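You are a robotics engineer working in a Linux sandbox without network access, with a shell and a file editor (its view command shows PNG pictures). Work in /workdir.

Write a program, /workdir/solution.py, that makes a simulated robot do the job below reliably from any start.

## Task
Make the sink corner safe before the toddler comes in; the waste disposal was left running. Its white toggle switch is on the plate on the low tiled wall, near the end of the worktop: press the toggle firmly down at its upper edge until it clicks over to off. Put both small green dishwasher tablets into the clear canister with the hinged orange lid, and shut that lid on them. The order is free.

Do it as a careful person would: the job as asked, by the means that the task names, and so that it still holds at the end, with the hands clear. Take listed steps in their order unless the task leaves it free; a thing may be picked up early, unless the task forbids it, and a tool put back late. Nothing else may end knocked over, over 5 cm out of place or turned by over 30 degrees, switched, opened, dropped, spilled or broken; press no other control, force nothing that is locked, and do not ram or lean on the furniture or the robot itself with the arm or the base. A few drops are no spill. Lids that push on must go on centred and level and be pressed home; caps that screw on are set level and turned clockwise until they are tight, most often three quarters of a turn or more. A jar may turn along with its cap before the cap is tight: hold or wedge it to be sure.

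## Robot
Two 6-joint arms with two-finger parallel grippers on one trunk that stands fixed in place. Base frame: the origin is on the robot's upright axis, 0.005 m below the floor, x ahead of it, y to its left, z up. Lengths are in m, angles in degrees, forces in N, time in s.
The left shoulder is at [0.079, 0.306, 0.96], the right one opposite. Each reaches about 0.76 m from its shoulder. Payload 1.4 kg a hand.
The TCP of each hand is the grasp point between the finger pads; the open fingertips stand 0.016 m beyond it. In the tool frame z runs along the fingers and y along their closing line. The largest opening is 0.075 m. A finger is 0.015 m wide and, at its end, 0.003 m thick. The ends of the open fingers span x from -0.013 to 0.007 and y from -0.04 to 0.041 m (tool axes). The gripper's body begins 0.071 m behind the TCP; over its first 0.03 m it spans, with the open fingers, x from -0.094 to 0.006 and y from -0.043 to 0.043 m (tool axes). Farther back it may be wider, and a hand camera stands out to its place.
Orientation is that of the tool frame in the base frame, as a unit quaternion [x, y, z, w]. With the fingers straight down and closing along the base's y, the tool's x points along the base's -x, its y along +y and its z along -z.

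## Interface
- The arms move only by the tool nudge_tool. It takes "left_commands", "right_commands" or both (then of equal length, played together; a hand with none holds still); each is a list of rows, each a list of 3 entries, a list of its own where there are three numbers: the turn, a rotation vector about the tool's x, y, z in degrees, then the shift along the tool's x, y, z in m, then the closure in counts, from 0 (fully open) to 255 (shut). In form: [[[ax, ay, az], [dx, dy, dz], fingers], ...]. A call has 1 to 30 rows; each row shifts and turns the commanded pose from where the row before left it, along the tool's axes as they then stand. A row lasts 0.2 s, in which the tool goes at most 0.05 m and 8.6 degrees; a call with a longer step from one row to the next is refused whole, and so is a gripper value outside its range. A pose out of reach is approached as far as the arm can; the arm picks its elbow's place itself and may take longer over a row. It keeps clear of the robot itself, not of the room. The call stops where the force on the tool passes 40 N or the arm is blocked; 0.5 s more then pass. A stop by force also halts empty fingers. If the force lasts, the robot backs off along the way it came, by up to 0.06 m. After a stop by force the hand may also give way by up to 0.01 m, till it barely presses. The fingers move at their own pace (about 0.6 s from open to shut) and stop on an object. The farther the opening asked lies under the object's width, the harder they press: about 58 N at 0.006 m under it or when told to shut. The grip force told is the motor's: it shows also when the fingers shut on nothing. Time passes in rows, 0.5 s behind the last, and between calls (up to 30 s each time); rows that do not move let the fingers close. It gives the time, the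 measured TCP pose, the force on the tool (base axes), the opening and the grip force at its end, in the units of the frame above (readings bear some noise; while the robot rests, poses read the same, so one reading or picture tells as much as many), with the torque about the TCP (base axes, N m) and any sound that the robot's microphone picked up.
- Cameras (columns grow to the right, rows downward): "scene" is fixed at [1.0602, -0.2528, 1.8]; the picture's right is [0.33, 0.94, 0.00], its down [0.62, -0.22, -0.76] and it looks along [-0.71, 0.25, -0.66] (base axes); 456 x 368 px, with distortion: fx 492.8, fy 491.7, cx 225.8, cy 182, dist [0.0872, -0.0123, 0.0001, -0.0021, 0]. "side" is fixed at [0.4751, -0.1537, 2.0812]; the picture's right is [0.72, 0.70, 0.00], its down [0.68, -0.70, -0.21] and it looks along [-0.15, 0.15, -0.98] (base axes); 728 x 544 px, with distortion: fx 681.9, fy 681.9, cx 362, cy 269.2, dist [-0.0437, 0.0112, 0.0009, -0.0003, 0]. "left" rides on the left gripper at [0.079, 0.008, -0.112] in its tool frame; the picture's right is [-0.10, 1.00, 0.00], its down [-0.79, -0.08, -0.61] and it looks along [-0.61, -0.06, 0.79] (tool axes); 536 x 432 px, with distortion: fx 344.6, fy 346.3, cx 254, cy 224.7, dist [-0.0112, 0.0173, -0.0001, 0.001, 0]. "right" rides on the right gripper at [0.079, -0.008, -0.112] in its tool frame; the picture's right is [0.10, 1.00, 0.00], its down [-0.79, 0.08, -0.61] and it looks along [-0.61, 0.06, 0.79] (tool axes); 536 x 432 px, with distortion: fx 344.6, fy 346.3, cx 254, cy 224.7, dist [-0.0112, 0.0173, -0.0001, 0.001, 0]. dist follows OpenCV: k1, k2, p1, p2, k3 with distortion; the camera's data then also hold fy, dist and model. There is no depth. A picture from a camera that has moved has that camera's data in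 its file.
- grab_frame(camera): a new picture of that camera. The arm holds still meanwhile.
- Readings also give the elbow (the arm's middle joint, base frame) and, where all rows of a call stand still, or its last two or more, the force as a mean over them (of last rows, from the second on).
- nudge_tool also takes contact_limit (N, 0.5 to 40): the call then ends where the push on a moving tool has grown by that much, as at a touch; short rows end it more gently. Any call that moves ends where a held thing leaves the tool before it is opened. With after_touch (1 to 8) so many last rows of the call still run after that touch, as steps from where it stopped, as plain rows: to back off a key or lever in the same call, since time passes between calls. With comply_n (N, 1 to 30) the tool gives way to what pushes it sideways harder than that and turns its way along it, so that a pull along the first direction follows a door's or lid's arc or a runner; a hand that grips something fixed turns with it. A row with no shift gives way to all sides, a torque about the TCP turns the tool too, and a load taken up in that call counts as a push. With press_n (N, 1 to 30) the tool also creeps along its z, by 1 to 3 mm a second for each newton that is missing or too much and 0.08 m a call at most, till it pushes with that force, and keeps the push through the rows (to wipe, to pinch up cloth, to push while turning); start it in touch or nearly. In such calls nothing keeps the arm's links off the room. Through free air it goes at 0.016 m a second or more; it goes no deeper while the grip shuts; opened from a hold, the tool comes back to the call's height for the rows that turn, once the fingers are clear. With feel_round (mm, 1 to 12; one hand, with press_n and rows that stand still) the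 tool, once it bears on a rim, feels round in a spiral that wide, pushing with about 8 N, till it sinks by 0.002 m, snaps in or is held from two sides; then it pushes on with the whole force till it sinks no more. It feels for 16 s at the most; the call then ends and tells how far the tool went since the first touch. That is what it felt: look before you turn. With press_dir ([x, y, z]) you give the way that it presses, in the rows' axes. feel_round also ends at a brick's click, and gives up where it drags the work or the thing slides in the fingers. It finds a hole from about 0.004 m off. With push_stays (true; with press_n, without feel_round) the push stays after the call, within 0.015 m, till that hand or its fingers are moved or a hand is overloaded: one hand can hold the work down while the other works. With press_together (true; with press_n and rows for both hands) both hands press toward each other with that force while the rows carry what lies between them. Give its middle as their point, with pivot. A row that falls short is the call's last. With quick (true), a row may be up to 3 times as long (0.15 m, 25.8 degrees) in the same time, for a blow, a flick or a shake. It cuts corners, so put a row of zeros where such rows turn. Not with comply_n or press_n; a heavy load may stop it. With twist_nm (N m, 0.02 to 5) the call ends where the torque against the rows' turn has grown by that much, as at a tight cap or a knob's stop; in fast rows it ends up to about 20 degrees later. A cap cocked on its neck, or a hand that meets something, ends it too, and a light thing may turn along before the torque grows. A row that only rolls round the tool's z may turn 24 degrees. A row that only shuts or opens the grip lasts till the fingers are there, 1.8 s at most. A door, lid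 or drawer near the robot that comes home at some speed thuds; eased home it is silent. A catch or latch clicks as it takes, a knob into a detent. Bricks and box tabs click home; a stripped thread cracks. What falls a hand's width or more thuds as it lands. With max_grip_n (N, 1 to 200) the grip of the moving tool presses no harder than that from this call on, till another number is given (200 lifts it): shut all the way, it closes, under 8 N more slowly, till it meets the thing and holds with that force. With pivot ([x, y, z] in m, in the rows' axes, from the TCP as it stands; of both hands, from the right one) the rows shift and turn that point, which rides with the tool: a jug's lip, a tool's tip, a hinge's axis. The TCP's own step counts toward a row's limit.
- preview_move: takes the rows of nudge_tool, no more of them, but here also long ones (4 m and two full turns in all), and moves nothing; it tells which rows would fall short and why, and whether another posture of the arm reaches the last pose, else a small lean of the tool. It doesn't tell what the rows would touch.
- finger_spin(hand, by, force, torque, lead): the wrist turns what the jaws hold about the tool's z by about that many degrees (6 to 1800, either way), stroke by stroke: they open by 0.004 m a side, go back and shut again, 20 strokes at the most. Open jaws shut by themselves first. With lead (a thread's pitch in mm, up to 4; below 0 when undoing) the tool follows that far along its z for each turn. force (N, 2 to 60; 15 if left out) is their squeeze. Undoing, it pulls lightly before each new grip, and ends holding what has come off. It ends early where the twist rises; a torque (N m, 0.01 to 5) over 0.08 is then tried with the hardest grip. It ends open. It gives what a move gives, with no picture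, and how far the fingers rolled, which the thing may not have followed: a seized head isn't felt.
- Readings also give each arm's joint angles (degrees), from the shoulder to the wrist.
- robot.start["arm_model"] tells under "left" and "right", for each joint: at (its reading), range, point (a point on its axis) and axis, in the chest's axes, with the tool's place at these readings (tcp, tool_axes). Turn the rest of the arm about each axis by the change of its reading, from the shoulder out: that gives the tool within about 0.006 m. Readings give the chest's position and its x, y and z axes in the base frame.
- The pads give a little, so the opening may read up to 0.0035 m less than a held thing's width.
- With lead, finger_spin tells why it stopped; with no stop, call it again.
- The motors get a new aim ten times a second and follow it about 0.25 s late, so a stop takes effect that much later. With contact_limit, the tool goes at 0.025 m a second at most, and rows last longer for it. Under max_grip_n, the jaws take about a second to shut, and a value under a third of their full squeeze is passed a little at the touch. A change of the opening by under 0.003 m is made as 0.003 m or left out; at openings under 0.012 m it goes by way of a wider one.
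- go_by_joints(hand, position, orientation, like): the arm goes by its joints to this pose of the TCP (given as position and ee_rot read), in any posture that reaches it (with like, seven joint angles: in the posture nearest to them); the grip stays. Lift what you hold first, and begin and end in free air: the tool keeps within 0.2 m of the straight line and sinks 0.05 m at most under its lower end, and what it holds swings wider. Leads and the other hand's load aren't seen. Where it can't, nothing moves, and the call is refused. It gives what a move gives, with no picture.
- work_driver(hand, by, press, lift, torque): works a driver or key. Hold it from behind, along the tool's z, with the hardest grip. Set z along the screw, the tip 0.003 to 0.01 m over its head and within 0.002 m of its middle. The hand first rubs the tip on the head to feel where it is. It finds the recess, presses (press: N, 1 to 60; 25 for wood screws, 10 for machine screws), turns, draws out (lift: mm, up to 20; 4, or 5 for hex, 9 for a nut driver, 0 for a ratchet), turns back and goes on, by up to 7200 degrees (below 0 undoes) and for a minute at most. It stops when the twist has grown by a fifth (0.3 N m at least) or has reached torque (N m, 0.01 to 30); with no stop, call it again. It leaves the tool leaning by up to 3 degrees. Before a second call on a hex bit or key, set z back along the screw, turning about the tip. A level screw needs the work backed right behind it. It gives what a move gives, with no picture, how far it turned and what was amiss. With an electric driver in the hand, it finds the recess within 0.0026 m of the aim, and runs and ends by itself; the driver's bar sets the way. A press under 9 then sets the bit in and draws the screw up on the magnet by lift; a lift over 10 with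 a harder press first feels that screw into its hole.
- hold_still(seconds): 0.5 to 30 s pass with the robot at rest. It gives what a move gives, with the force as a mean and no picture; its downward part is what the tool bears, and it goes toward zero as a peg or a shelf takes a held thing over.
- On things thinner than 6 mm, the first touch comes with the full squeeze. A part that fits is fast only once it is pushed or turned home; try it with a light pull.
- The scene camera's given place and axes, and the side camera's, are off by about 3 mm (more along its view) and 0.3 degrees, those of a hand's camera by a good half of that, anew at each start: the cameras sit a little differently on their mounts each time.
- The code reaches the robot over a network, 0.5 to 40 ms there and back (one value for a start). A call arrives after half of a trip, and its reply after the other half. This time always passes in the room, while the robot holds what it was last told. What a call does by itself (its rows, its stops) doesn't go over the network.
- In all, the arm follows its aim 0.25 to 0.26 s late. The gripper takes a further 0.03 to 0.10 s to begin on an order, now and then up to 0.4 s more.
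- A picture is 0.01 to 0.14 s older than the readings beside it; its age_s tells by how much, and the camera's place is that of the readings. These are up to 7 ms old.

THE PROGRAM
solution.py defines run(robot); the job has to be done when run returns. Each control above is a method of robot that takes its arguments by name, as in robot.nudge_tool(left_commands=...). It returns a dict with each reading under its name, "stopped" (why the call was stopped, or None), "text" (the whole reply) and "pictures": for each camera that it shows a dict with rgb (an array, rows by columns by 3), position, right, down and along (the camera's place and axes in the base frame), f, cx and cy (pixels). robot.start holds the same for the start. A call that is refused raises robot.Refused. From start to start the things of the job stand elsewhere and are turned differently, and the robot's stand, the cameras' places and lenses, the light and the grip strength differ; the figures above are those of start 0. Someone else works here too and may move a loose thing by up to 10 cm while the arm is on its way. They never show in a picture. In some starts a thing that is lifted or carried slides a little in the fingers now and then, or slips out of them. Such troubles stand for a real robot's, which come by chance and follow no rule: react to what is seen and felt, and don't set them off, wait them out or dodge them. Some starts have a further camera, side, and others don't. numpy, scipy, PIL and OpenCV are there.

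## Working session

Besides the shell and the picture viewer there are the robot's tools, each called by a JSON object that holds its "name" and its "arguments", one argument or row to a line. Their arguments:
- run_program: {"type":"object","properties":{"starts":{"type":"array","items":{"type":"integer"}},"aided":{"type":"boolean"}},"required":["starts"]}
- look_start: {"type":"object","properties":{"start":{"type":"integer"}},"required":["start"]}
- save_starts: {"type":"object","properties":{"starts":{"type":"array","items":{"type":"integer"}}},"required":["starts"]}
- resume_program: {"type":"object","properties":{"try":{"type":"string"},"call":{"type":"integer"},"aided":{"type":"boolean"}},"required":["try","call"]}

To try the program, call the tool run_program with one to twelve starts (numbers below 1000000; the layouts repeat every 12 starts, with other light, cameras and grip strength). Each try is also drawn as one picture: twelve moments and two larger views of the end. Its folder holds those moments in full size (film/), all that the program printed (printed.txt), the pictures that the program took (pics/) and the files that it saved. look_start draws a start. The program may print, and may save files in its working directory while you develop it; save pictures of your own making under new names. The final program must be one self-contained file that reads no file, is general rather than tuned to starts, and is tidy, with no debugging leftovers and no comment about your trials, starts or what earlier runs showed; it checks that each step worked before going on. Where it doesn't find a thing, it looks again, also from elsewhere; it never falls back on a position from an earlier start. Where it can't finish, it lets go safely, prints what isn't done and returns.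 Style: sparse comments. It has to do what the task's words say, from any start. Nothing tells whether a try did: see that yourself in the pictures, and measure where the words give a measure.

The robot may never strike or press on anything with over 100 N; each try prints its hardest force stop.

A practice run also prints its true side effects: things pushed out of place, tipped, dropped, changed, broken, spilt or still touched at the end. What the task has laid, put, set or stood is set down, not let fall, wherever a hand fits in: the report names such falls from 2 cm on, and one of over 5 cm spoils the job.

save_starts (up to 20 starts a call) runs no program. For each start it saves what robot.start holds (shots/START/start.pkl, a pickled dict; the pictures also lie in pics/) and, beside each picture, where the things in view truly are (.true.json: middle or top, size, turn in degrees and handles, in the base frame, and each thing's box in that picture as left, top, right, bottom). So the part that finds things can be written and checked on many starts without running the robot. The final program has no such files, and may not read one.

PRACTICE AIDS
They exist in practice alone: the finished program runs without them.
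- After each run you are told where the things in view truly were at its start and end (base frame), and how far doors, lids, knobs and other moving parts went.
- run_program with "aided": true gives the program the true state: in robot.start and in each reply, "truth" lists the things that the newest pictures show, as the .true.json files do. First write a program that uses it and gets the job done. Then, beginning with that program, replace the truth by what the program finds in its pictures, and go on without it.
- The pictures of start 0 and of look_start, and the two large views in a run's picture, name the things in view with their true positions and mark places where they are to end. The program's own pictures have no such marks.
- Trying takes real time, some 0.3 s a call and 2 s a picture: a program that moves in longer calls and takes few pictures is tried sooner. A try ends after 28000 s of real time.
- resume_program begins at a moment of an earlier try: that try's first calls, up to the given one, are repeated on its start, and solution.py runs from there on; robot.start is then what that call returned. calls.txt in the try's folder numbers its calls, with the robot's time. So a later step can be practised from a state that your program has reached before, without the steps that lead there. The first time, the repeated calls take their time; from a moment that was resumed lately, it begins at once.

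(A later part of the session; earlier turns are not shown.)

```bash
cd /workdir; cat src/e_world.py src/f_space.py
```

```text
# ---------------------------------------------------------------- what is known

PLAY = np.array([0.3, 0.35, 0.45, 0.45, 0.4, 0.4]) * DEG
RIM = TOP + DEPTH + 0.005


class World:
    """A joint Gaussian estimate of the room, the loose things, and the cameras' and joints' errors."""

    def __init__(self, arms):
        self.arms = arms
        spreads = {"room": [1, 1, 0.008, 1], "canister": [1] * 7, "tablet": [1] * 4}
        wobble = np.array([0.002, 0.002, 0.004, 0.004, 0.004, 0.004])
        spreads.update({"scene mount": wobble, "side mount": wobble})
        for name in arms:
            spreads.update({name + " offset": np.array([1.2, 2.2, 2.8, 2.8, 2, 2.3]) * DEG,
                            name + " play": PLAY, name + " mount": 0.5 * wobble})
        ends = np.cumsum([len(s) for s in spreads.values()])
        self.slots = {name: np.arange(end - len(s), end) for (name, s), end in zip(spreads.items(), ends)}
        self.state = np.zeros(ends[-1])
        self.cov = np.diag(np.concatenate(list(spreads.values())) ** 2)
        self.state[self.slots["canister"]] = [0, 0.3, RIM, 0, 0, 0, WIDE_OPEN]
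        self.canister_seen, self.lid_angles = False, [WIDE_OPEN]
        self.tablets = []

    def __getitem__(self, name):
        return self.state[self.slots[name]]

    def involved(self, thing, views):
        names = {"room", thing.name}
        names |= {name for name in self.slots for view in views if name.startswith(view.name)}
        return np.sort(np.concatenate([self.slots[name] for name in names]))

    def afresh(self, name, value, spread):
        """Mean and covariance with one entry forgotten."""
        mean, cov, slot = self.state.copy(), self.cov.copy(), self.slots[name]
        mean[slot] = value
        cov[slot, :] = cov[:, slot] = 0
        cov[slot, slot] = np.square(spread)
        return mean, cov

    def arm_moved(self, arm, angle):
        slot, keep = self.slots[arm.name + " play"], np.exp(-angle / 0.25)
        self.state[slot] *= keep
        self.cov[slot, :] *= keep
        self.cov[:, slot] *= keep
        self.cov[slot, slot] += (1 - keep ** 2) * PLAY ** 2

    def joint_error(self, arm, states=None):
        states = self.state if states is None else states
        return states[..., self.slots[arm.name + " offset"]] + states[..., self.slots[arm.name + " play"]]

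    def other(self, arm):
        return self.arms["left" if arm.name == "right" else "right"]

    def posture(self, arm):
        return arm.read + self.joint_error(arm)

    def tool(self, arm):
        return arm.forward(self.posture(arm)) @ inv(arm.forward(arm.read)) @ arm.read_pose

    def camera(self, view, states):
        wobble = states[..., self.slots[view.name + " mount"]]
        T = view.arm.forward(view.read + self.joint_error(view.arm, states)) @ view.mount if view.arm else view.pose
        return T @ pose(wobble[..., :3]) @ turn(wobble[..., 3:])

    def frames(self, thing, states):
        T, own = upright(states[..., self.slots["room"]]), states[..., self.slots[thing.name]]
        if thing.name == "room":
            return [T]
        if thing is CANISTER:
            T = T @ upright(own) @ turn(own[..., 4:7] * [1, 1, 0])
            return [T, T @ lid_pose(own[..., 6])]
        return [T @ upright(own) @ thing.rest]

    def where(self, thing):
        return self.frames(thing, self.state)[0]

    @property
    def lid(self):
        return self.frames(CANISTER, self.state)[1]

    @property
    def lid_angle(self):
        return self["canister"][6]

    def in_sight(self, view, points, thing):
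        eye = at(self.camera(view, self.state))
        rays = points - eye
        free = np.full(len(points), eye[2] > self["room"][2] + TOP)
        for arm, read, width in view.postures:
            if arm is not view.arm:
                centres, radii = arm.balls(read + self.joint_error(arm), width)
                t = np.clip((centres - eye) @ rays.T / np.sum(rays * rays, 1), 0, 1)
                free &= (norm(eye + t[..., None] * rays - centres[:, None], axis=2) > radii[:, None]).all(0)
        if self.canister_seen and thing is not CANISTER:
            lid = self.lid
            for part in LID:
                if part.hinged:
                    free &= part.hit(apply(inv(lid), eye), rays @ lid[:3, :3]) > 1
        return free

    def draw(self, mean, cov, count):
        values, vectors = np.linalg.eigh(cov)
        return mean + RNG.normal(size=(count, len(mean))) @ (vectors * np.sqrt(np.maximum(values, 0))).T

    def rate(self, thing, views, centre, states, blur):
        total = np.zeros(len(states))
        for view in views:
            outline = Outline(self, thing, view, centre)
            if len(outline.rows):
                total += np.concatenate([outline.score(states[k:k + 1000], blur) for k in range(0, len(states), 1000)])
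        return total

    def search(self, thing, views, groups, jitter, mean, cov, keep):
        """Rates groups of similar guesses against the views, and fits from the most promising."""
        leaders = []
        for group in groups:
            rating = self.rate(thing, views, group.mean(0), group, 3)
            leaders.append((rating.max(), group[rating.argmax()]))
        leaders.sort(key=lambda leader: -leader[0])
        refined = []
        for _, best in leaders[:3 * keep]:
            for blur, scale in ((3, 1), (2, 0.15)):
                group = np.r_[[best], self.draw(best, scale * jitter, 200)]
                rating = self.rate(thing, views, best, group, blur)
                best = group[rating.argmax()]
            refined.append((rating.max(), best))
        refined.sort(key=lambda leader: -leader[0])
        return max((Fit(self, thing, views, best, mean, cov) for _, best in refined[:keep]), key=lambda f: f.merit)

    def guesses(self, name, mean, low, high, count, others=0.3):
        """States with one entry drawn evenly from a range."""
        states = self.draw(mean, others * self.cov, count)
        states[:, self.slots[name]] = RNG.uniform(low, high, (count, len(low)))
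        return states

    def jitter(self, name, spread, others=0.2):
        cov, slot = others * self.afresh(name, 0, 0)[1], self.slots[name]
        cov[slot, slot] = np.square(spread)
        return cov

    def plausible(self, states):
        """Those states in which the robot stands clear of the worktop, but within reach of it."""
        to_room = inv(self.frames(ROOM, states)[0])
        x, y, _ = apply(to_room, np.linspace([0.2, -0.4, 0], [0.2, 0.4, 0], 9)).T
        shoulders = apply(to_room, [arm.base for arm in self.arms.values()])
        reach = np.max([norm(shoulders - spot, axis=2).min(1) for spot in (0 * Y, FRONT * Y)], 0)
        return states[((x < END) | (y > FRONT)).all(0) & (reach < 0.85)]

    def find_room(self, views):
        """Searches all that lies before the robot for the corner of the worktop."""
        mean, cov = self.afresh("room", [0.6, -0.2, 1.031, 0.5], [1, 1, 0.007, 1])
        groups = [self.guesses("room", mean, [0.3, -0.9, 1.031, yaw], [0.95, 0.6, 1.031, yaw + 4 * DEG], 10000)
                  for yaw in np.arange(-32, 100, 4) * DEG]
        groups = [group for group in map(self.plausible, groups) if len(group)]
        jitter = self.jitter("room", [0.012, 0.012, 0.003, 0.03])
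        rough = [self.search(thing, views, groups, jitter, mean, cov, 8).state for thing in (WORKTOP, ROOM)]
        fit = max((Fit(self, ROOM, views, state, mean, cov) for state in rough), key=lambda f: f.merit)
        for _ in range(2):
            best, span = fit.state[self.slots["room"]], np.array([0.04, 0.04, 0.005, 0.07])
            groups = [self.guesses("room", mean, best - span, best + span, 500) for _ in range(6)]
            again = self.search(ROOM, views, groups, self.jitter("room", [0.005, 0.005, 0.003, 0.01]), mean, cov, 3)
            fit = max(fit, again, key=lambda f: f.merit)
        return fit

    def see_room(self, views):
        """Finds the errors of the views' cameras and arms from the room's edges."""
        groups = [self.draw(self.state, scale * self.cov, 300) for scale in np.linspace(0.2, 2.5, 9)]
        return self.believe(self.search(ROOM, views, groups, 0.1 * self.cov, self.state, self.cov, 3), 25, 0.35)

    def toggle_down(self, view):
        """By how much better the picture fits a toggle that points down than one that points up."""
        wall = inv(self.camera(view, self.state)) @ self.where(ROOM)
        points, tangents = TOGGLE.edges[:, :3], TOGGLE.edges[:, 3:]
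        scores = []
        for angle in (-20 * DEG, 20 * DEG):
            T = wall @ pose(RNG.normal(0, 0.0008, (60, 3))) @ turn(X, angle)
            pixels, ahead = view.pixels(apply(T, points)), view.pixels(apply(T, points + 1e-3 * tangents))
            wanted, whole = view.edge("grey", 1, pixels, unit(ahead - pixels)[..., ::-1] * [1, -1], np.False_)
            scores.append(np.mean((wanted / (whole + 1)) ** 2, 1).max())
        return scores[0] - scores[1]

    def believe(self, fit, support, share):
        good = fit.support >= support and fit.share >= share and fit.surprise < 45
        if good:
            self.state, self.cov = fit.state, fit.cov
        return good

    def seek_canister(self, views, angles):
        """Searches the whole worktop for the lid."""
        span = np.ptp(angles)
        mean, cov = self.afresh("canister", [0, 0.3, RIM, 0, 0, 0, np.mean(angles)],
                                [1, 1, 0.002, 30, 0.02, 0.02, 0.01 + span])
        tints = [(view, view.channel("orange"), inv(self.camera(view, mean))) for view in views]
        groups = []
        for angle in angles:
            for yaw in np.arange(0, 360, 15) * DEG:
                group = self.guesses("canister", mean, [END, 0.05, RIM, yaw, 0, 0, angle],
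                                     [0.3, FRONT, RIM, yaw + 15 * DEG, 0, 0, angle], 2500)
                middle = apply(self.frames(CANISTER, group)[1], [0, -0.069, 0.007])
                tint = sum(sample(orange, view.pixels(apply(T, middle))) for view, orange, T in tints)
                groups.append(group[np.argsort(-tint)[:400]])
        jitter = self.jitter("canister", [0.007, 0.007, 0, 0.1, 0, 0, 0.1 * span])
        return self.search(CANISTER, views, groups, jitter, mean, cov, 4)

    def see_canister(self, views):
        """Follows the canister, whose lid stands about at one of the possible angles, also if it was moved."""
        fits, angles = [], self.lid_angles
        if self.canister_seen:
            slot, span = self.slots["canister"], np.ptp(angles)
            mean, cov = self.state.copy(), self.cov.copy()
            mean[slot[6]] = np.mean(angles)
            cov[slot, slot] += np.square([0.002, 0.002, 0.0003, 0.02, 0.003, 0.003, 0.002])
            groups = [self.draw(mean, cov, 300) for _ in angles]
            for group, angle in zip(groups, angles):
                group[:, slot[6]] = RNG.normal(angle, 0.4 * span / len(angles), len(group))
            jitter = 0.2 * np.cov(groups[0].T)
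            cov[slot[6], slot[6]] += span ** 2
            fits.append(self.search(CANISTER, views, groups, jitter, mean, cov, 2))
        if not fits or fits[0].share < 0.45 and fits[0].expected.sum() > 40:
            elsewhere = self.seek_canister(views, angles[::2])
            if all(elsewhere.merit > fit.merit + 3 and elsewhere.share > max(fit.share, 0.35) for fit in fits):
                fits.append(elsewhere)
        stored, before = self.stored(), self["canister"]
        found = self.believe(fits[-1], 15, 0.3)
        for tablet in stored:
            tablet.spot = apply(upright(self["canister"]) @ inv(upright(before)), tablet.spot)
            tablet.yaw += self["canister"][3] - before[3]
        self.canister_seen |= found
        return found

    def canister_moved(self, view):
        fit = Fit(self, CANISTER, [view], self.state, self.state, self.cov)
        moved = self.canister_seen and fit.expected.sum() > 30 and fit.share < 0.17
        if moved:
            self.canister_seen = self.see_canister([view])
        return moved

    def eye(self, view):
        return at(inv(self.where(ROOM)) @ self.camera(view, self.state))

    def overlooked(self, view, points):
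        """The pixels of points of the room, and whether the view shows them from well above."""
        pixels = view.pixels(apply(inv(self.camera(view, self.state)) @ self.where(ROOM), points))
        return pixels, (sample(view.valid, pixels) > 0.5) & (unit(self.eye(view) - points)[..., 2] > 0.5)

    def green_spots(self, view):
        """Places on the worktop where a tablet may lie, in the room frame."""
        x, y = np.meshgrid(np.arange(END - 0.02, 0.5, 0.002), np.arange(0, FRONT + 0.02, 0.002))
        grid = at(shift(x, y, TOP + THICK))
        pixels, valid = self.overlooked(view, grid)
        green = sample(view.channel("green"), pixels)
        green = np.maximum(green - np.median(np.r_[0, green[valid]]), 0) * valid
        peaks = cv2.GaussianBlur(green, (0, 0), 4) - cv2.GaussianBlur(green, (0, 0), 14)
        spots = []
        while peaks.max() > 2.5 and len(spots) < 4:
            spot = grid.reshape(-1, 3)[peaks.argmax()]
            peaks[norm(grid - spot, axis=2) < 0.022] = 0
            if box_distance(np.linspace(spot, self.eye(view), 100), [RACK]).min() > 0:
                spots.append(spot)
        return spots

    def in_canister(self, spot):
        x, y, _ = apply(inv(self.where(CANISTER)) @ self.where(ROOM), spot)
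        return BOWL.distance(x, y, -DEPTH / 2) < 0

    def stored(self):
        return [tablet for tablet in self.tablets if self.in_canister(tablet.spot)]

    def loose(self):
        return [tablet for tablet in self.tablets if not self.in_canister(tablet.spot)]

    def ground(self, spot):
        """The height that a thing at this spot lies on, and its uncertainty."""
        if self.in_canister(spot):
            return self["canister"][2] + FLOOR, 0.003
        from_mat = mat_distance(spot)
        return np.interp(from_mat, [-0.02, 0.02], [MAT[5], TOP]), 0.002 if from_mat < 0.025 else 0.0007

    def fit_tablet(self, view, spot):
        best = None
        for rest in TABLET_RESTS:
            ground, doubt = self.ground(spot)
            middle = np.r_[spot[:2], ground + np.abs(rest[2, :3]) @ TABLET_HALF]
            mean, cov = self.afresh("tablet", [*middle, 0], [0.05, 0.05, doubt, 30])
            span = np.array([0.014, 0.014, 0])
            groups = [self.guesses("tablet", mean, [*middle - span, yaw], [*middle + span, yaw + 20 * DEG], 200, 0)
                      for yaw in np.arange(0, 180, 20) * DEG]
            jitter = self.jitter("tablet", [0.002, 0.002, 0, 0.1], 0)
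            fit = self.search(Tablet(middle, 0, rest), [view], groups, jitter, mean, cov, 2)
            if best is None or fit.share > best.share + 0.08 and fit.support > 0.8 * best.support:
                best = fit
            if best.share > 0.52:
                break
        return self.placed(best)

    def placed(self, fit):
        fit.thing.spot, (fit.thing.yaw,) = np.split(fit.state[self.slots["tablet"]], [3])
        return fit

    def forget_tablets(self, view, spots):
        for tablet in self.loose():
            rim = tablet.spot + 0.02 * np.array([X, Y, -X, -Y])
            shown = self.overlooked(view, rim)[1] & self.in_sight(view, apply(self.where(ROOM), rim), ROOM)
            if shown.all() and all(norm(spot - tablet.spot) > 0.025 for spot in spots):
                self.tablets.remove(tablet)

    def ambiguous(self, view, spot):
        """Whether what seems to lie behind the canister may as well lie higher up within it."""
        ray = self.eye(view) - spot
        x, y, _ = apply(inv(upright(self["canister"])), np.linspace(spot, spot + 0.03 * ray / ray[2], 8)).T
        return not self.in_canister(spot) and HOLLOW.outline(x, y).min() < -0.005

    def see_tablets(self, views):
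        """Notes the tablets that the views show; those in the canister are counted in one view alone."""
        sightings = []
        for view in views:
            spots = self.green_spots(view)
            self.forget_tablets(view, spots)
            sightings += [(self.fit_tablet(view, spot), view) for spot in spots]
        seen, counting = [], None
        for fit, view in sorted(sightings, key=lambda sighting: -sighting[0].merit):
            tablet = fit.thing
            support, share = (9, 0.4) if tablet.apart(self.tablets) else (18, 0.48)
            weak = fit.support < support or fit.share < share
            if weak or not tablet.apart(seen) or self.ambiguous(view, tablet.spot):
                continue
            if not self.in_canister(tablet.spot):
                former = [old for old in self.loose() if not tablet.apart([old])]
            elif counting in (None, view):
                former, counting = self.stored(), view
            else:
                continue
            seen.append(tablet)
            if former:
                self.tablets.remove(min(former, key=lambda old: norm(old.spot - tablet.spot)))
        self.tablets += seen

    def track(self, tablet, view):
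        """Learns where the hand stands against a tablet, and tells whether that still lies at its spot."""
        mean, cov = self.afresh("tablet", [*tablet.spot, tablet.yaw], [0.005, 0.005, self.ground(tablet.spot)[1], 0.12])
        groups = [self.draw(mean, scale * cov, 400) for scale in (0.3, 0.6, 1, 1.5, 2, 3)]
        fit = self.search(tablet, [view], groups, 0.1 * cov, mean, cov, 3)
        return self.believe(fit, 12, 0.36) and bool(self.placed(fit))


# ---------------------------------------------------------------- free space

TRUNK = [[-0.06, -0.42, 0.84, 0.175, 0.42, 0.9], [-0.07, -0.03, 0.9, 0, 0.03, 1.7], [-0.1, -0.1, 0, 0.1, 0.1, 0.9]]


def coordinates(frame, points):
    local = apply(inv(frame), points)
    return np.ascontiguousarray(np.moveaxis(local, -1, 0), np.float32)


class Gaps:
    """How far each ball of an arm stays from the things around it, for any array of postures."""

    def __init__(self, world, arm, q, width):
        self.world, self.arm = world, arm
        self.centres, radii = arm.balls(q, width)
        self.radii = np.float32(radii)
        self.in_room = apply(inv(world.where(ROOM)), self.centres)

    def furniture(self):
        return box_distance(self.in_room, FURNITURE) - self.radii

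    def robot(self, parked=False):
        """From the other arm and the trunk, and for the hand also from its own upper arm."""
        other = self.world.other(self.arm)
        centres, radii = other.balls(other.home if parked else self.world.posture(other), other.width)
        mine = self.centres[..., 2::2, :]
        apart = cdist(mine.reshape(-1, 3), centres[2::3]) - radii[2::3] - 0.02
        nearest = np.minimum(apart.min(1).reshape(mine.shape[:-1]), box_distance(mine, TRUNK))
        hand, upper = (self.centres[..., k, :] - self.arm.base for k in (slice(LINKS.stop, None), [2]))
        along = np.clip(np.sum(hand * upper, -1) / np.sum(upper * upper, -1), 0, 1)
        own = norm(hand - along[..., None] * upper, axis=-1) - 0.05
        return np.concatenate([nearest - self.radii[2::2], own - self.radii[LINKS.stop:]], -1)

    def bowl(self):
        return BOWL.distance(*coordinates(self.world.where(CANISTER), self.centres)) - self.radii

    def walls(self):
        hollow = HOLLOW.distance(*coordinates(self.world.where(CANISTER), self.centres))
        return np.maximum(self.bowl(), -hollow - self.radii)

    def lid(self):
        return lid_distance(coordinates(self.world.lid, self.centres)) - self.radii

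    def canister(self):
        return np.minimum(self.bowl(), self.lid())

    def tablets(self, but=None):
        gaps = [box_distance(apply(inv(tablet.place), self.in_room), [np.r_[-TABLET_HALF, TABLET_HALF]])
                for tablet in self.world.tablets if but is None or tablet.apart([but])]
        return np.min(gaps + [np.ones(self.centres.shape[:-1])], 0) - self.radii

    def things(self):
        """The least gap in the room; a held tablet also has to stay low over the worktop."""
        gaps = [self.furniture(), self.walls(), self.lid(), self.tablets()]
        if self.arm.held is not None:
            held = self.in_room[..., -8:, :].mean(-2, keepdims=True)
            gaps += [brink_distance(held) + 0.03, TOP + 0.36 - held[..., 2]]
        return np.concatenate(gaps, -1).min(-1)


def bumps(shape, height, span):
    """Random smooth changes to a path, which leave its ends as they are."""
    count, points, size = shape
    share = np.linspace(0, 1, points)[:, None]
    middle, span = RNG.uniform([0, span / 5], [1, span], (1, 1, count, 2)).T
    bump = np.exp(-((share - middle) / span) ** 2) * np.tanh(10 * share * (1 - share))
    return bump * RNG.normal(0, height, (count, 1, size))


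class Route:
    """A way through joint space that keeps a margin, which may shrink toward ends that lie closer."""
    WEIGHTS = np.array([1, 1, 0.8, 0.5, 0.4, 0.2])

    def __init__(self, world, arm, goal, width):
        self.world, self.arm, self.width = world, arm, width
        self.ends = np.array([np.clip(world.posture(arm), arm.low, arm.high), goal])
        self.end_gaps = self.clearance(self.ends)

    def clearance(self, q):
        gaps = Gaps(self.world, self.arm, q, self.width)
        return np.min([gaps.things(), gaps.robot().min(-1), self.arm.wrist_ahead(q) - 0.05], 0)

    def find(self):
        """Tries ever smaller margins; a way that grazes things will do only if it can be widened."""
        if self.end_gaps[1] < 0:
            raise NoWay(f"no room for the {self.arm.name} arm where it is to go")
        empty = self.arm.held is None
        for self.margin, tries in ((0.045, 200), (0.028, 300), (0.015, 500), (0.007, 700), (-0.015, 1500)):
            path = list(self.ends) if self.free(*self.ends) else self.explore(tries)
            if path:
                ways = [self.shorten(path)]
                if self.margin < (0.04 if empty else 0.02):
                    ways.insert(0, self.widen(ways[0]))
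                self.margin = max(self.margin - 0.005, 0.005)
                for way in ways:
                    if all(map(self.free, way, way[1:])):
                        return way if empty else self.lower(way)
        raise NoWay(f"no free way for the {self.arm.name} arm")

    def free(self, a, b):
        q = np.linspace(a, b, int(np.abs(b - a) @ self.WEIGHTS / 0.03) + 2)
        return self.spare(q, self.margin).min() >= 0

    def spare(self, q, most):
        away = np.abs(q[..., None, :] - self.ends) @ self.WEIGHTS
        return self.clearance(q) - np.minimum(most, (self.end_gaps - 0.004 + 1.5 * abs(self.margin) * away).min(-1))

    def waypoint(self):
        """A posture about the direct way or, for tight places, about a detour with the arm tucked in."""
        around, spread = self.ends[0] + RNG.random() * (self.ends[1] - self.ends[0]), RNG.uniform(0.1, 0.9)
        if self.arm.held is None and RNG.random() < 0.5:
            around += min(1, 1.6 * RNG.random()) * (TUCKED - around)
            spread = np.r_[0.9, spread * np.array([0.2, 0.2, 0.3, 0.6, 0.6])]
        return np.clip(RNG.normal(around, spread), self.arm.low + 0.05, self.arm.high - 0.05)

    def explore(self, tries):
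        trees = [[[end]] for end in self.ends]

        def nearest(tree, q):
            return min(tree, key=lambda path: np.abs(path[-1] - q) @ self.WEIGHTS)

        for k in range(tries):
            grown, other = trees[k % 2], trees[1 - k % 2]
            aim = self.waypoint()
            path = nearest(grown, aim)
            step = aim - path[-1]
            q = path[-1] + step * min(1, RNG.uniform(0.15, 1.2) / np.abs(step).max())
            if self.free(path[-1], q):
                grown.append(path + [q])
                rest = nearest(other, q)
                if self.free(q, rest[-1]):
                    return (grown[-1] + rest[::-1])[::-1 if k % 2 else 1]
        return None

    def shorten(self, path):
        for _ in range(60):
            i, j = np.sort(RNG.integers(0, len(path) - 1, 2))
            a, b = (path[k] + (path[k + 1] - path[k]) * np.clip(RNG.uniform(-0.3, 1.3), 0, 1) for k in (i, j))
            if i < j and self.free(a, b):
                path = path[:i + 1] + [a, b] + path[j + 1:]

    def spaced(self, path, count):
        length = np.r_[0, np.cumsum(np.abs(np.diff(path, axis=0)) @ self.WEIGHTS + 1e-9)]
        return np.transpose([np.interp(np.linspace(0, length[-1], count), length, joint) for joint in path.T])

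    def widen(self, path):
        q = self.spaced(path, 70)
        for _ in range(100):
            trials = np.r_[[q], q + bumps((24, len(q), 6), RNG.uniform(0.02, 0.2), 0.25)]
            trials = np.clip(trials, np.minimum(q, self.arm.low + 0.05), np.maximum(q, self.arm.high - 0.05))
            tightness = np.exp(-self.clearance(trials) / 0.012).sum(1)
            q = trials[(tightness + 2 * np.square(np.diff(trials, axis=1)).sum((1, 2))).argmin()]
        return q if all(map(self.free, q, q[1:])) else path

    def drop_risk(self, T):
        """Grows with the length of a carry, its height and its nearness to the worktop's brink."""
        held = at(inv(self.world.where(ROOM)) @ T @ self.arm.held)
        bounce = 0.01 + 0.6 * np.abs(held[..., 2] - TOP)
        risk = bounce + np.exp(-np.maximum(brink_distance(held), 0) / bounce)
        return np.sum(risk[..., 1:] * np.hypot(norm(np.diff(held, axis=-2), axis=-1), 0.004), -1)

    def lower(self, path):
        q = self.spaced(path, 40)
        slack, spare = np.minimum(self.arm.slack(q) - 0.01, 0.1), np.minimum(self.spare(q, 0.03), 0) - 1e-4
        for _ in range(50):
            T = pose(bumps((80, len(q), 3), RNG.uniform(0.005, 0.03), 0.5)) @ self.arm.forward(q)
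            gain = self.drop_risk(self.arm.forward(q)) - self.drop_risk(T)
            trials = self.arm.inverse(T[np.argsort(-gain)[:max(1, (gain > 0).sum()):2]])
            good = ((self.arm.slack(trials) >= slack) & (self.spare(trials, 0.03) >= spare)).all(1)
            if good.any() and gain.max() > 0:
                q = trials[good.argmax()]
        return q
```

```bash
cd /workdir; cat src/g_moves.py src/h_driver.py
```

```text
# ---------------------------------------------------------------- manoeuvres

ANY_AIM = [(0.8, 3.6), (-1.4, 1.4), (-2.0, 2.0)]
PINCH = np.array([-0.002, 0, 0.009])
HANDLE = np.array([0, 0.016, 0.0095])


def strain(value, easy, limit):
    """0 where all values of a candidate are easy, 1 where the worst is at its limit."""
    return np.maximum((easy - value) / (easy - limit), 0).reshape(len(value), -1).max(1)


def line(T, way, count):
    """Poses that lead from T + way to T."""
    return pose(np.linspace(1, 0, count)[:, None] * way[:, None]) @ T[:, None]


def leaning(yaw, tilt, dip):
    """Fingers down, turned about the vertical, tilted about their closing line, and that line dipped."""
    return turn(Z, yaw) @ turn(X, dip) @ turn(Y, np.pi - tilt)


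def fingertips(width):
    return [(x, y, 0.016) for x in (-0.006, 0.004) for y in (-width / 2, width / 2)]


def release_width(arm):
    return 2 * np.abs(arm.held[1, :3]) @ TABLET_HALF + 0.012


def held_lean(arm, T):
    return np.arccos(np.clip(T[:, -1, 2, :3] @ arm.held_up, -1, 1))


class Manoeuvre:
    """A short row of tool poses with free parameters, which are chosen to strain no limit."""
    width = 0.0

    def __init__(self, world, arm, ranges):
        self.world, self.arm = world, arm
        self.low, self.high = np.transpose(ranges)
        self.choose(self.low, self.high, 70)
        self.possible = self.cost < 8

    def choose(self, low, high, rounds):
        x = RNG.uniform(low, high, (6000, len(low)))
        cost = self.costs(x)
        order = np.argsort(cost)[:70]
        x, cost = x[order], cost[order]
        for _ in range(rounds):
            good = RNG.choice(np.argsort(cost)[:12], len(x))
            step = RNG.uniform(0.3, 0.9, (len(x), 1)) * (x[good] - x + RNG.permutation(x) - RNG.permutation(x))
            trial = np.clip(x + step * (RNG.random(x.shape) < 0.9), (low + x) / 2, (high + x) / 2)
            trial_cost = self.costs(trial)
            x, cost = np.where((trial_cost < cost)[:, None], trial, x), np.minimum(trial_cost, cost)
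        self.choice, self.cost = x[[cost.argmin()]], cost.min()

    def revise(self):
        """Adapts the choice a little to the newest estimate of the world, and tells whether it will still do."""
        if self.costs(self.choice)[0] > self.cost + 0.2:
            leeway = 0.05 * (self.high - self.low)
            self.choose(*np.clip(self.choice + [-leeway, leeway], self.low, self.high), 25)
        return self.cost < 16

    def costs(self, x):
        T = self.poses(*x.T)
        q = self.arm.inverse(T)
        slack = self.arm.slack(q).min(1)
        cost = 1e6 - slack
        k = np.flatnonzero(slack > 0)[:600]
        if len(k):
            gaps = Gaps(self.world, self.arm, q[k], self.width)
            strains = np.array([strain(slack[k], 0.2, 0), strain(gaps.robot(parked=True), 0.03, 0),
                                strain(self.arm.wrist_ahead(q[k]), 0.1, 0.06), *self.strains(T[k], gaps, *x[k].T)])
            cost[k] = np.sum(strains ** 2 + 50 * np.maximum(strains - 1, 0), 0)
        return cost

    @property
    def path(self):
        """The chosen poses, by the newest estimate of the world."""
        return self.poses(*self.choice.T)[0]

    def sight_strain(self, T, target):
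        eye = at(T @ self.arm.mount)
        local = coordinates(self.world.lid, np.linspace(eye, target, 14, axis=1))
        return np.minimum(strain(lid_distance(local), 0.025, -0.01), 1)


class Park(Manoeuvre):
    """Folds the arm up over its base."""
    width = OPEN

    def __init__(self, world, arm):
        super().__init__(world, arm, FOLDED[:, None] + np.outer([1.1, 0.5, 0.4, 0.5, 0.5, 0.1], [-1, 1]))

    def poses(self, *joints):
        return self.arm.forward(np.transpose(joints))[:, None]

    def strains(self, T, gaps, *joints):
        return [strain(gaps.furniture(), 0.09, 0.02), strain(gaps.canister(), 0.09, 0.02),
                strain(norm(np.transpose(joints) - FOLDED, axis=1), 0, 2)]


class Look(Manoeuvre):
    """Points the hand's camera at a target, from about the given direction and distance."""

    def __init__(self, world, arm, target, direction, distance):
        self.target, self.direction, self.distance = target, unit(direction), distance
        self.width = arm.width if arm.held is not None else OPEN
        super().__init__(world, arm, ANY_AIM + [(0.9 * distance, 0.65)])

    def poses(self, pitch, yaw, roll, distance):
        local = apply(self.arm.mount, distance[:, None] * unit([0, -0.24, 1]))
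        return self.arm.aimed(self.target, np.c_[pitch, yaw, roll], local)[:, None]

    def strains(self, T, gaps, pitch, yaw, roll, distance):
        direction = unit(at(T @ self.arm.mount) - self.target)
        return [strain(gaps.things(), 0.065, 0.02), strain(norm(direction - self.direction, axis=-1), 0, 1.3),
                strain(distance, self.distance, 0.8), strain(np.abs(np.c_[yaw, roll]), 0, 5),
                self.sight_strain(T[:, 0], self.target)]


class Flick(Manoeuvre):
    """Brings the shut fingertips over the toggle and down through its handle."""

    def __init__(self, world, arm):
        super().__init__(world, arm, ANY_AIM + [(-0.005, 0.012)])

    def poses(self, pitch, yaw, roll, overlap):
        handle = apply(self.world.where(ROOM), HANDLE)
        T = self.arm.aimed(handle, np.c_[pitch, yaw, roll], TIP - overlap[:, None] * Z)
        above = shift(0, 0, 0.022) @ T
        return np.stack([above @ shift(0, 0, -0.05), above, T, shift(0, 0, -0.03) @ T], 1)

    def strains(self, T, gaps, pitch, yaw, roll, overlap):
        furniture, opened = gaps.furniture(), Gaps(self.world, self.arm, self.arm.inverse(T[:, 0]), OPEN).things()
        return [strain(furniture[..., BODY], 0.03, 0.008), strain(furniture[..., FINGERS], 0.007, 0.002),
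                strain(gaps.canister(), 0.04, 0.01), strain(opened, 0.02, 0.005), strain(overlap, 0.008, -0.005),
                strain(-T[:, 0, 2, 2], 0.45, -0.5), strain(-T[:, 0, 2, 2], 0.6, 1.2)]


class Grasp(Manoeuvre):
    """Lowers the open fingers round a tablet."""
    width = 0.056

    def __init__(self, world, arm, tablet):
        self.tablet = tablet
        super().__init__(world, arm, [(-4, 4), (-0.5, 1.45), (-0.2, 0.2), (-0.008, 0.008), (-0.8, 1.1)])

    def poses(self, yaw, tilt, dip, along, approach):
        room, place = self.world.where(ROOM), self.tablet.place
        T = pose(self.tablet.spot) @ turn(Z, self.tablet.yaw + yaw) @ shift(along, 0, 0)
        way = 0.065 * (T @ turn(-Y, approach))[:, :3, 2]
        T = T @ leaning(0, tilt, dip) @ pose(-PINCH)
        tips = apply(T, fingertips(self.width))
        cloth = np.interp(mat_distance(tips), [0.012, 0.024], [MAT[5] + 0.001, TOP])
        ground = np.maximum(cloth, apply(place, TABLET_CORNERS)[:, 2].min())
        T[:, 2, 3] += (ground + 0.003 - tips[..., 2]).max(1)
        return room @ line(T, way, 4)

    def strains(self, T, gaps, yaw, tilt, dip, along, approach):
        target = self.world.where(ROOM) @ self.tablet.place
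        breadth = 2 * np.abs(T[:, 0, :3, 1] @ target[:3, :3]) @ TABLET_HALF
        depth = apply(target, TABLET_CORNERS)[:, 2].max() - apply(T[:, -1], fingertips(0))[..., 2].min(1)
        furniture = gaps.furniture()
        return [strain(furniture[..., BODY], 0.02, 0.003), strain(furniture[..., FINGERS], -0.001, -0.006),
                strain(gaps.canister(), 0.02, 0.002),
                strain(gaps.tablets(but=self.tablet), 0.008, -0.004), strain(breadth, 0.026, 0.062),
                strain(np.abs(wrap(yaw, np.pi / 2)), 0, 0.5), strain(np.abs(dip), 0, 0.25),
                strain(np.abs(along), 0, 0.012), strain(np.abs(tilt - 0.45), 0, 1.6),
                strain(np.abs(approach - tilt), 0, 1.5), self.sight_strain(T[:, 0], at(target)),
                strain(self.steepness(T), 0.3, -0.8), strain(depth, 0.013, 0.003),
                strain(brink_distance(apply(inv(self.world.where(ROOM)), at(T))), 0.03, -0.12)]

    def lifted(self):
        """A free pose a little higher up, if possible farther from the worktop's brink."""
        room, spot = self.world.where(ROOM), self.tablet.spot
        inward = np.clip([END + 0.08 - spot[0], spot[1] + 0.08 - FRONT, 0], 0, 0.03) * [1, -1, 0]
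        back = apply(inv(room), at(self.path[0])) - apply(inv(room), at(self.path[-1]))
        for way in (inward, 0, 0.5 * back + inward, 0.5 * back):
            T = pose(room[:3, :3] @ (way * (X + Y) + 0.038 * Z)) @ self.path[-1]
            q = self.arm.inverse(T)
            if self.arm.slack(q) > 0.03 and Gaps(self.world, self.arm, q, self.arm.width).things() > 0.014:
                return T
        return self.path[0]

    def steepness(self, T):
        """The sine of the angle at which the hand's camera looks down on the tablet."""
        return unit(at(T @ self.arm.mount) - apply(self.world.where(ROOM), self.tablet.spot))[..., 2]


class Deposit(Manoeuvre):
    """Lowers the held tablet to the canister's floor."""

    def __init__(self, world, arm):
        self.width = release_width(arm)
        super().__init__(world, arm, [(1.9, 3.6), *ANY_AIM[1:], (-0.04, 0.04), (-0.04, 0.04), (0.002, 0.042),
                                      (-1, 1), (-1, 1)])

    def poses(self, pitch, yaw, roll, x, y, height, slant_x, slant_y):
        middle = apply(self.world.where(CANISTER), np.c_[x, y, FLOOR + THICK / 2 + height])
        T = self.arm.aimed(middle, np.c_[pitch, yaw, roll], at(self.arm.held))
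        return line(T, (0.12 - height[:, None]) * at(shift(slant_x, slant_y, 1)), 7)

    def strains(self, T, gaps, pitch, yaw, roll, x, y, height, slant_x, slant_y):
        across, along, up = coordinates(self.world.where(CANISTER), gaps.centres)
        outward = HOLLOW.outline(across, along)
        within = beyond(np.maximum(-outward, outward - 0.045), up) - gaps.radii
        return [strain(within, 0.015, 0.002), strain(gaps.lid(), 0.025, 0.002),
                strain(gaps.furniture()[..., BODY], 0.03, 0.008), strain(gaps.tablets(), 0.01, -0.008),
                strain(held_lean(self.arm, T), 0, 1.1), *(strain(height, easy, 0.042) for easy in (0, 0.004, 0.01)),
                strain(up - gaps.radii - FLOOR, 0.002, -0.002), strain(np.hypot(slant_x, slant_y), 0, 3)]


class SetDown(Manoeuvre):
    """Lays the held tablet on the bare worktop, where the taker gets at it well."""

    def __init__(self, world, arm, taker):
        self.taker, self.width = taker, release_width(arm)
        super().__init__(world, arm, [(1.4, 3.6), *ANY_AIM[1:], (END, 0.15), (0.05, FRONT)])

    def poses(self, pitch, yaw, roll, x, y):
        ground = apply(self.world.where(ROOM), at(shift(x, y, TOP + 0.002)))
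        T = self.arm.aimed(ground, np.c_[pitch, yaw, roll], at(self.arm.held))
        lowest = np.r_[apply(self.arm.held, TABLET_CORNERS), fingertips(self.width)]
        T[:, 2, 3] += ground[:, 2] - apply(T, lowest)[..., 2].min(1)
        return line(T, at(shift(0, 0 * x, 0.05)), 3)

    def strains(self, T, gaps, pitch, yaw, roll, x, y):
        spot = at(T[:, -1] @ self.arm.held)
        toward = (self.taker.base - spot) * [1, 1, 0]
        access = np.linspace(spot, spot + 0.15 * unit(toward) + 0.1 * Z, 4, axis=1)
        bowl, lid = (coordinates(frame, access) for frame in self.world.frames(CANISTER, self.world.state))
        free = np.minimum(BOWL.distance(*bowl), lid_distance(lid))
        return [strain(gaps.furniture()[..., BODY], 0.02, 0.004), strain(gaps.furniture(), 0.001, -0.002),
                strain(gaps.canister(), 0.025, 0.005), strain(gaps.tablets(), 0.04, 0.005),
                strain(brink_distance(np.c_[x, y]), 0.06, 0.02), strain(norm(toward, axis=1), 0.5, 0.68),
                strain(free, 0.08, 0.02), strain(held_lean(self.arm, T), 0, 0.9),
                strain(mat_distance(np.c_[x, y, 0 * x]), 0.06, 0.025)]


class Swing(Manoeuvre):
    """Leads the shut fingertips round the hinge, behind the lid, clear of the pump that follows it."""

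    def __init__(self, world, arm):
        super().__init__(world, arm, 2 * ANY_AIM + [(-0.058, 0.058), (0.06, 0.15), (0.5, 0.9)])

    def poses(self, *values):
        x, radius, last = (v[:, None] for v in values[6:])
        first = self.world.lid_angle
        share = np.linspace(0, 1, 7)
        angle = (first + 0.04 / radius) * (1 - share) + (last * first / WIDE_OPEN + 0.016 / radius) * share
        tip = at(self.world.where(CANISTER) @ lid_pose(angle) @ shift(x, -radius, 0))
        aims = np.linspace(np.transpose(values[:3]), np.transpose(values[3:6]), len(share), axis=1)
        return self.arm.aimed(tip, aims)

    def strains(self, T, gaps, *values):
        across, radius, last = values[6:]
        hinge = self.world.where(CANISTER) @ lid_pose(0)
        x, y, z = coordinates(hinge, gaps.centres)
        _, tip_y, tip_z = coordinates(hinge, apply(T, TIP))
        reach = np.hypot(y, z)
        behind = reach * wrap(np.arctan2(z, -y) - np.arctan2(tip_z, -tip_y)[..., None])
        outline = np.minimum(LID[0].outline(x, -reach), LID[2].outline(x, -reach))
        swept = beyond(outline, behind) - gaps.radii
        pump = np.minimum(beyond(np.abs(x) - 0.022, reach - 0.119),
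                          beyond(np.abs(x) - 0.045, np.abs(reach - 0.101) - 0.01)) - gaps.radii
        overlap = -np.minimum(LID[0].outline(across, -radius), np.maximum(np.abs(across) - 0.021, radius - 0.154))
        swivel = np.abs(np.subtract(values[:3], values[3:6])).T
        return [strain(gaps.furniture(), 0.03, 0.008), strain(gaps.bowl(), 0.025, 0.006),
                strain(gaps.lid()[:, 0], 0.018, 0.005), strain(swept[..., BODY], 0.015, -0.002),
                strain(swept[..., FINGERS], -0.008, -0.025), strain(pump, 0.012, -0.002),
                strain(overlap, 0.018, 0.004), strain(last, 0.6, 1), strain(swivel, 0, 4)]


class Press(Manoeuvre):
    """Sets the shut fingertips on the lid's front, between its buttons."""

    def __init__(self, world, arm):
        super().__init__(world, arm, [(1.7, 3.6), *ANY_AIM[1:], (-0.055, 0.055), (0.06, 0.122)])

    def poses(self, pitch, yaw, roll, x, radius):
        lid = self.world.where(CANISTER) @ lid_pose(np.linspace(self.world.lid_angle, 0, 4))
        tip = at(lid @ shift(x[:, None], -radius[:, None], np.array([0.05, 0.03, 0.02, 0.017])))
        return self.arm.aimed(tip, np.c_[pitch, yaw, roll][:, None])

    def strains(self, T, gaps, pitch, yaw, roll, x, radius):
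        lid = self.world.where(CANISTER) @ lid_pose(np.linspace(self.world.lid_angle, 0, 4))
        local = coordinates(lid, gaps.centres)
        controls = np.min([part.distance(*local) for part in LID[5:]], 0) - gaps.radii
        return [strain(gaps.furniture(), 0.03, 0.008), strain(controls, 0.018, 0.005),
                strain((LID[0].distance(*local) - gaps.radii)[..., BODY], 0.025, 0.006),
                strain(-LID[1].outline(x, -radius), 0.013, 0.003), strain(radius, 0.11, 0),
                strain(-T[:, 0, 2, 2], 0.8, 0)]


# ---------------------------------------------------------------- driving the robot

STIFFNESS = np.array([80, 80, 80, 10, 10, 10])
GRIP_FORCE = 25


class Driver:
    """Moves the arms by the world's estimate of where they truly are, and takes pictures."""

    def __init__(self, robot):
        self.robot = robot
        self.arms = {name: Arm(name, robot.start) for name in ("left", "right")}
        self.world = World(self.arms)
        self.fixed = [name for name in ("scene", "side") if name in robot.start["pictures"]]
        self.clicks = self.stops = 0

    def view(self, camera):
        return View(camera, self.robot.grab_frame(camera=camera)["pictures"][camera], self.arms)

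    def order(self, arm, control, **arguments):
        try:
            reply = control(**arguments)
        except self.robot.Refused as refusal:
            raise Trouble(f"a move was refused: {refusal}") from refusal
        before = arm.read
        for each in self.arms.values():
            each.update(reply)
        self.world.arm_moved(arm, np.abs(arm.read - before).max())
        self.clicks += "click" in str(reply.get("heard", ""))
        self.stops += bool(reply["stopped"])
        return reply

    def send(self, arm, aims, **options):
        """Commands the motors through these joint values, one row each."""
        closure = round(255 * (1 - np.clip(arm.opening / OPEN, 0, 1)))
        aims = np.clip(aims, arm.low, arm.high)
        poses = arm.forward(aims)
        steps = inv(np.r_[[arm.command], poses[:-1]]) @ poses
        options[arm.name + "_commands"] = [[(turn_of(T) / DEG).tolist(), at(T).tolist(), closure] for T in steps]
        reply = self.order(arm, self.robot.nudge_tool, max_grip_n=GRIP_FORCE, **options)
        arm.command, arm.aim = poses[-1], aims[-1]
        if reply["stopped"] or any("as far as the arm can" in key for key in reply):
            self.relax(arm)
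            raise Trouble(f"the {arm.name} arm did not get there: {reply['stopped'] or 'out of reach'}")

    def relax(self, arm):
        """Makes the pose at which the arm stands the commanded one."""
        arm.command, arm.aim, arm.trim = arm.read_pose, arm.read, 0
        self.order(arm, self.robot.go_by_joints, hand=arm.name, **arm.reading)

    def legs(self, arm, postures, stride, rows):
        """Cuts a way into legs that ease in and out, by at most the stride a row."""
        corners = np.r_[[arm.aim], np.clip(postures - self.world.joint_error(arm) + arm.trim, arm.low, arm.high)]
        q = np.linspace(corners[:-1], corners[1:], 30, axis=1).reshape(-1, 6)
        T = arm.forward(q)
        steps = inv(T[:-1]) @ T[1:]
        angles = np.maximum(norm(turn_of(steps), axis=1), np.abs(np.diff(q, axis=0)).max(1))
        length = np.r_[0, np.cumsum(np.maximum(norm(at(steps), axis=1), angles / 3) / stride + 1e-9)]
        marks = np.linspace(0, length[-1], int(length[-1] / rows) + 2)
        for first, last in zip(marks, marks[1:]):
            ticks = np.arange(1, np.ceil(last - first) + 4)
            pace = np.minimum(np.minimum(ticks, ticks[::-1]), 4)
            done = first + (last - first) * np.cumsum(pace) / pace.sum()
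            yield np.transpose([np.interp(done, length, joint) for joint in q.T])

    def follow(self, arm, postures, stride):
        for aims in self.legs(arm, postures, stride, 26):
            self.send(arm, aims)

    def rest(self, arm, rows=2):
        self.send(arm, [arm.aim] * rows)

    def grip(self, arm, opening):
        if opening != arm.opening:
            arm.opening = opening
            self.rest(arm, 3)

    def shut_fingers(self, arm):
        opening = arm.opening
        self.grip(arm, 0)
        if arm.width > 0.0025:
            self.grip(arm, opening or OPEN)
            self.glide(arm, self.world.tool(arm) @ shift(0, 0, -0.05))
            raise Trouble(f"something was between the {arm.name} fingers")

    def travel(self, arm, posture):
        """Goes round all that is known, and between the legs makes sure that nothing has changed."""
        world = self.world
        path = Route(world, arm, posture, max(arm.width, arm.opening)).find()
        arm.trim = 0
        for aims in self.legs(arm, path[1:], 0.025 if arm.held is None else 0.016, 7):
            near = Gaps(world, arm, aims + world.joint_error(arm), arm.width).canister().min() < 0.09
            if near and world.canister_moved(self.view("scene")):
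                raise Trouble("the canister has moved")
            self.send(arm, aims)
            if arm.lag > 0.04:
                self.stops += 1
                self.send(arm, aims[::-1])
                raise Trouble(f"something is in the {arm.name} arm's way")
            arm.check_hold()
        self.rest(arm)

    def glide(self, arm, T, stride=0.008):
        """Goes straight to a nearby pose."""
        way = inv(T) @ self.world.tool(arm)
        share = np.linspace(0.8, 0, 5)[:, None]
        self.follow(arm, arm.inverse(T @ pose(share * at(way)) @ turn(share * turn_of(way))), stride)

    def settle(self, arm, T, tolerance=0.0015):
        """Makes up for sag and friction till the tool stands at the pose, and tells whether it stands free."""
        for _ in range(5):
            miss = inv(self.world.tool(arm)) @ T
            if norm(at(miss)) < tolerance and norm(turn_of(miss)) < 12 * tolerance:
                break
            if norm(at(miss)) > 0.025:
                raise Trouble(f"something holds the {arm.name} hand back")
            correction = 0.7 * (arm.inverse(T) - self.world.posture(arm))
            arm.trim = arm.trim + correction
            self.send(arm, arm.aim + np.outer([0.5, 1], correction))
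            if arm.lag > 0.022:
                arm.trim = 0
                self.glide(arm, T)
                return False
        return True

    def reach(self, arm, T, tolerance=0.0015):
        self.glide(arm, T)
        return self.settle(arm, T, tolerance)

    def bear_down(self, arm, T, most, depth):
        """Presses down at the pose ever harder, till something clicks or the tool has sunk by the depth.

        The joints are wound up so that the push stays upright; before that counts as a block, press_n takes over.
        """
        q, clicks = arm.inverse(T), self.clicks
        heights = apply(arm.forward(q + 1e-4 * np.eye(6)), TIP)[:, 2]
        give = (apply(T, TIP)[2] - heights) / 1e-4 / STIFFNESS
        for force in np.arange(0, most, 1.5):
            wound_up = norm(turn_of(inv(T) @ arm.command)) > 28 * DEG
            if wound_up:
                self.send(arm, [arm.aim] * 8, press_n=float(force), press_dir=(-T[2, :3]).tolist())
            else:
                self.follow(arm, np.array([q + force * give]), 0.01)
            if self.clicks > clicks or (apply(T, TIP) - apply(self.world.tool(arm), TIP))[2] > depth:
                break
        if wound_up:
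            self.relax(arm)
```

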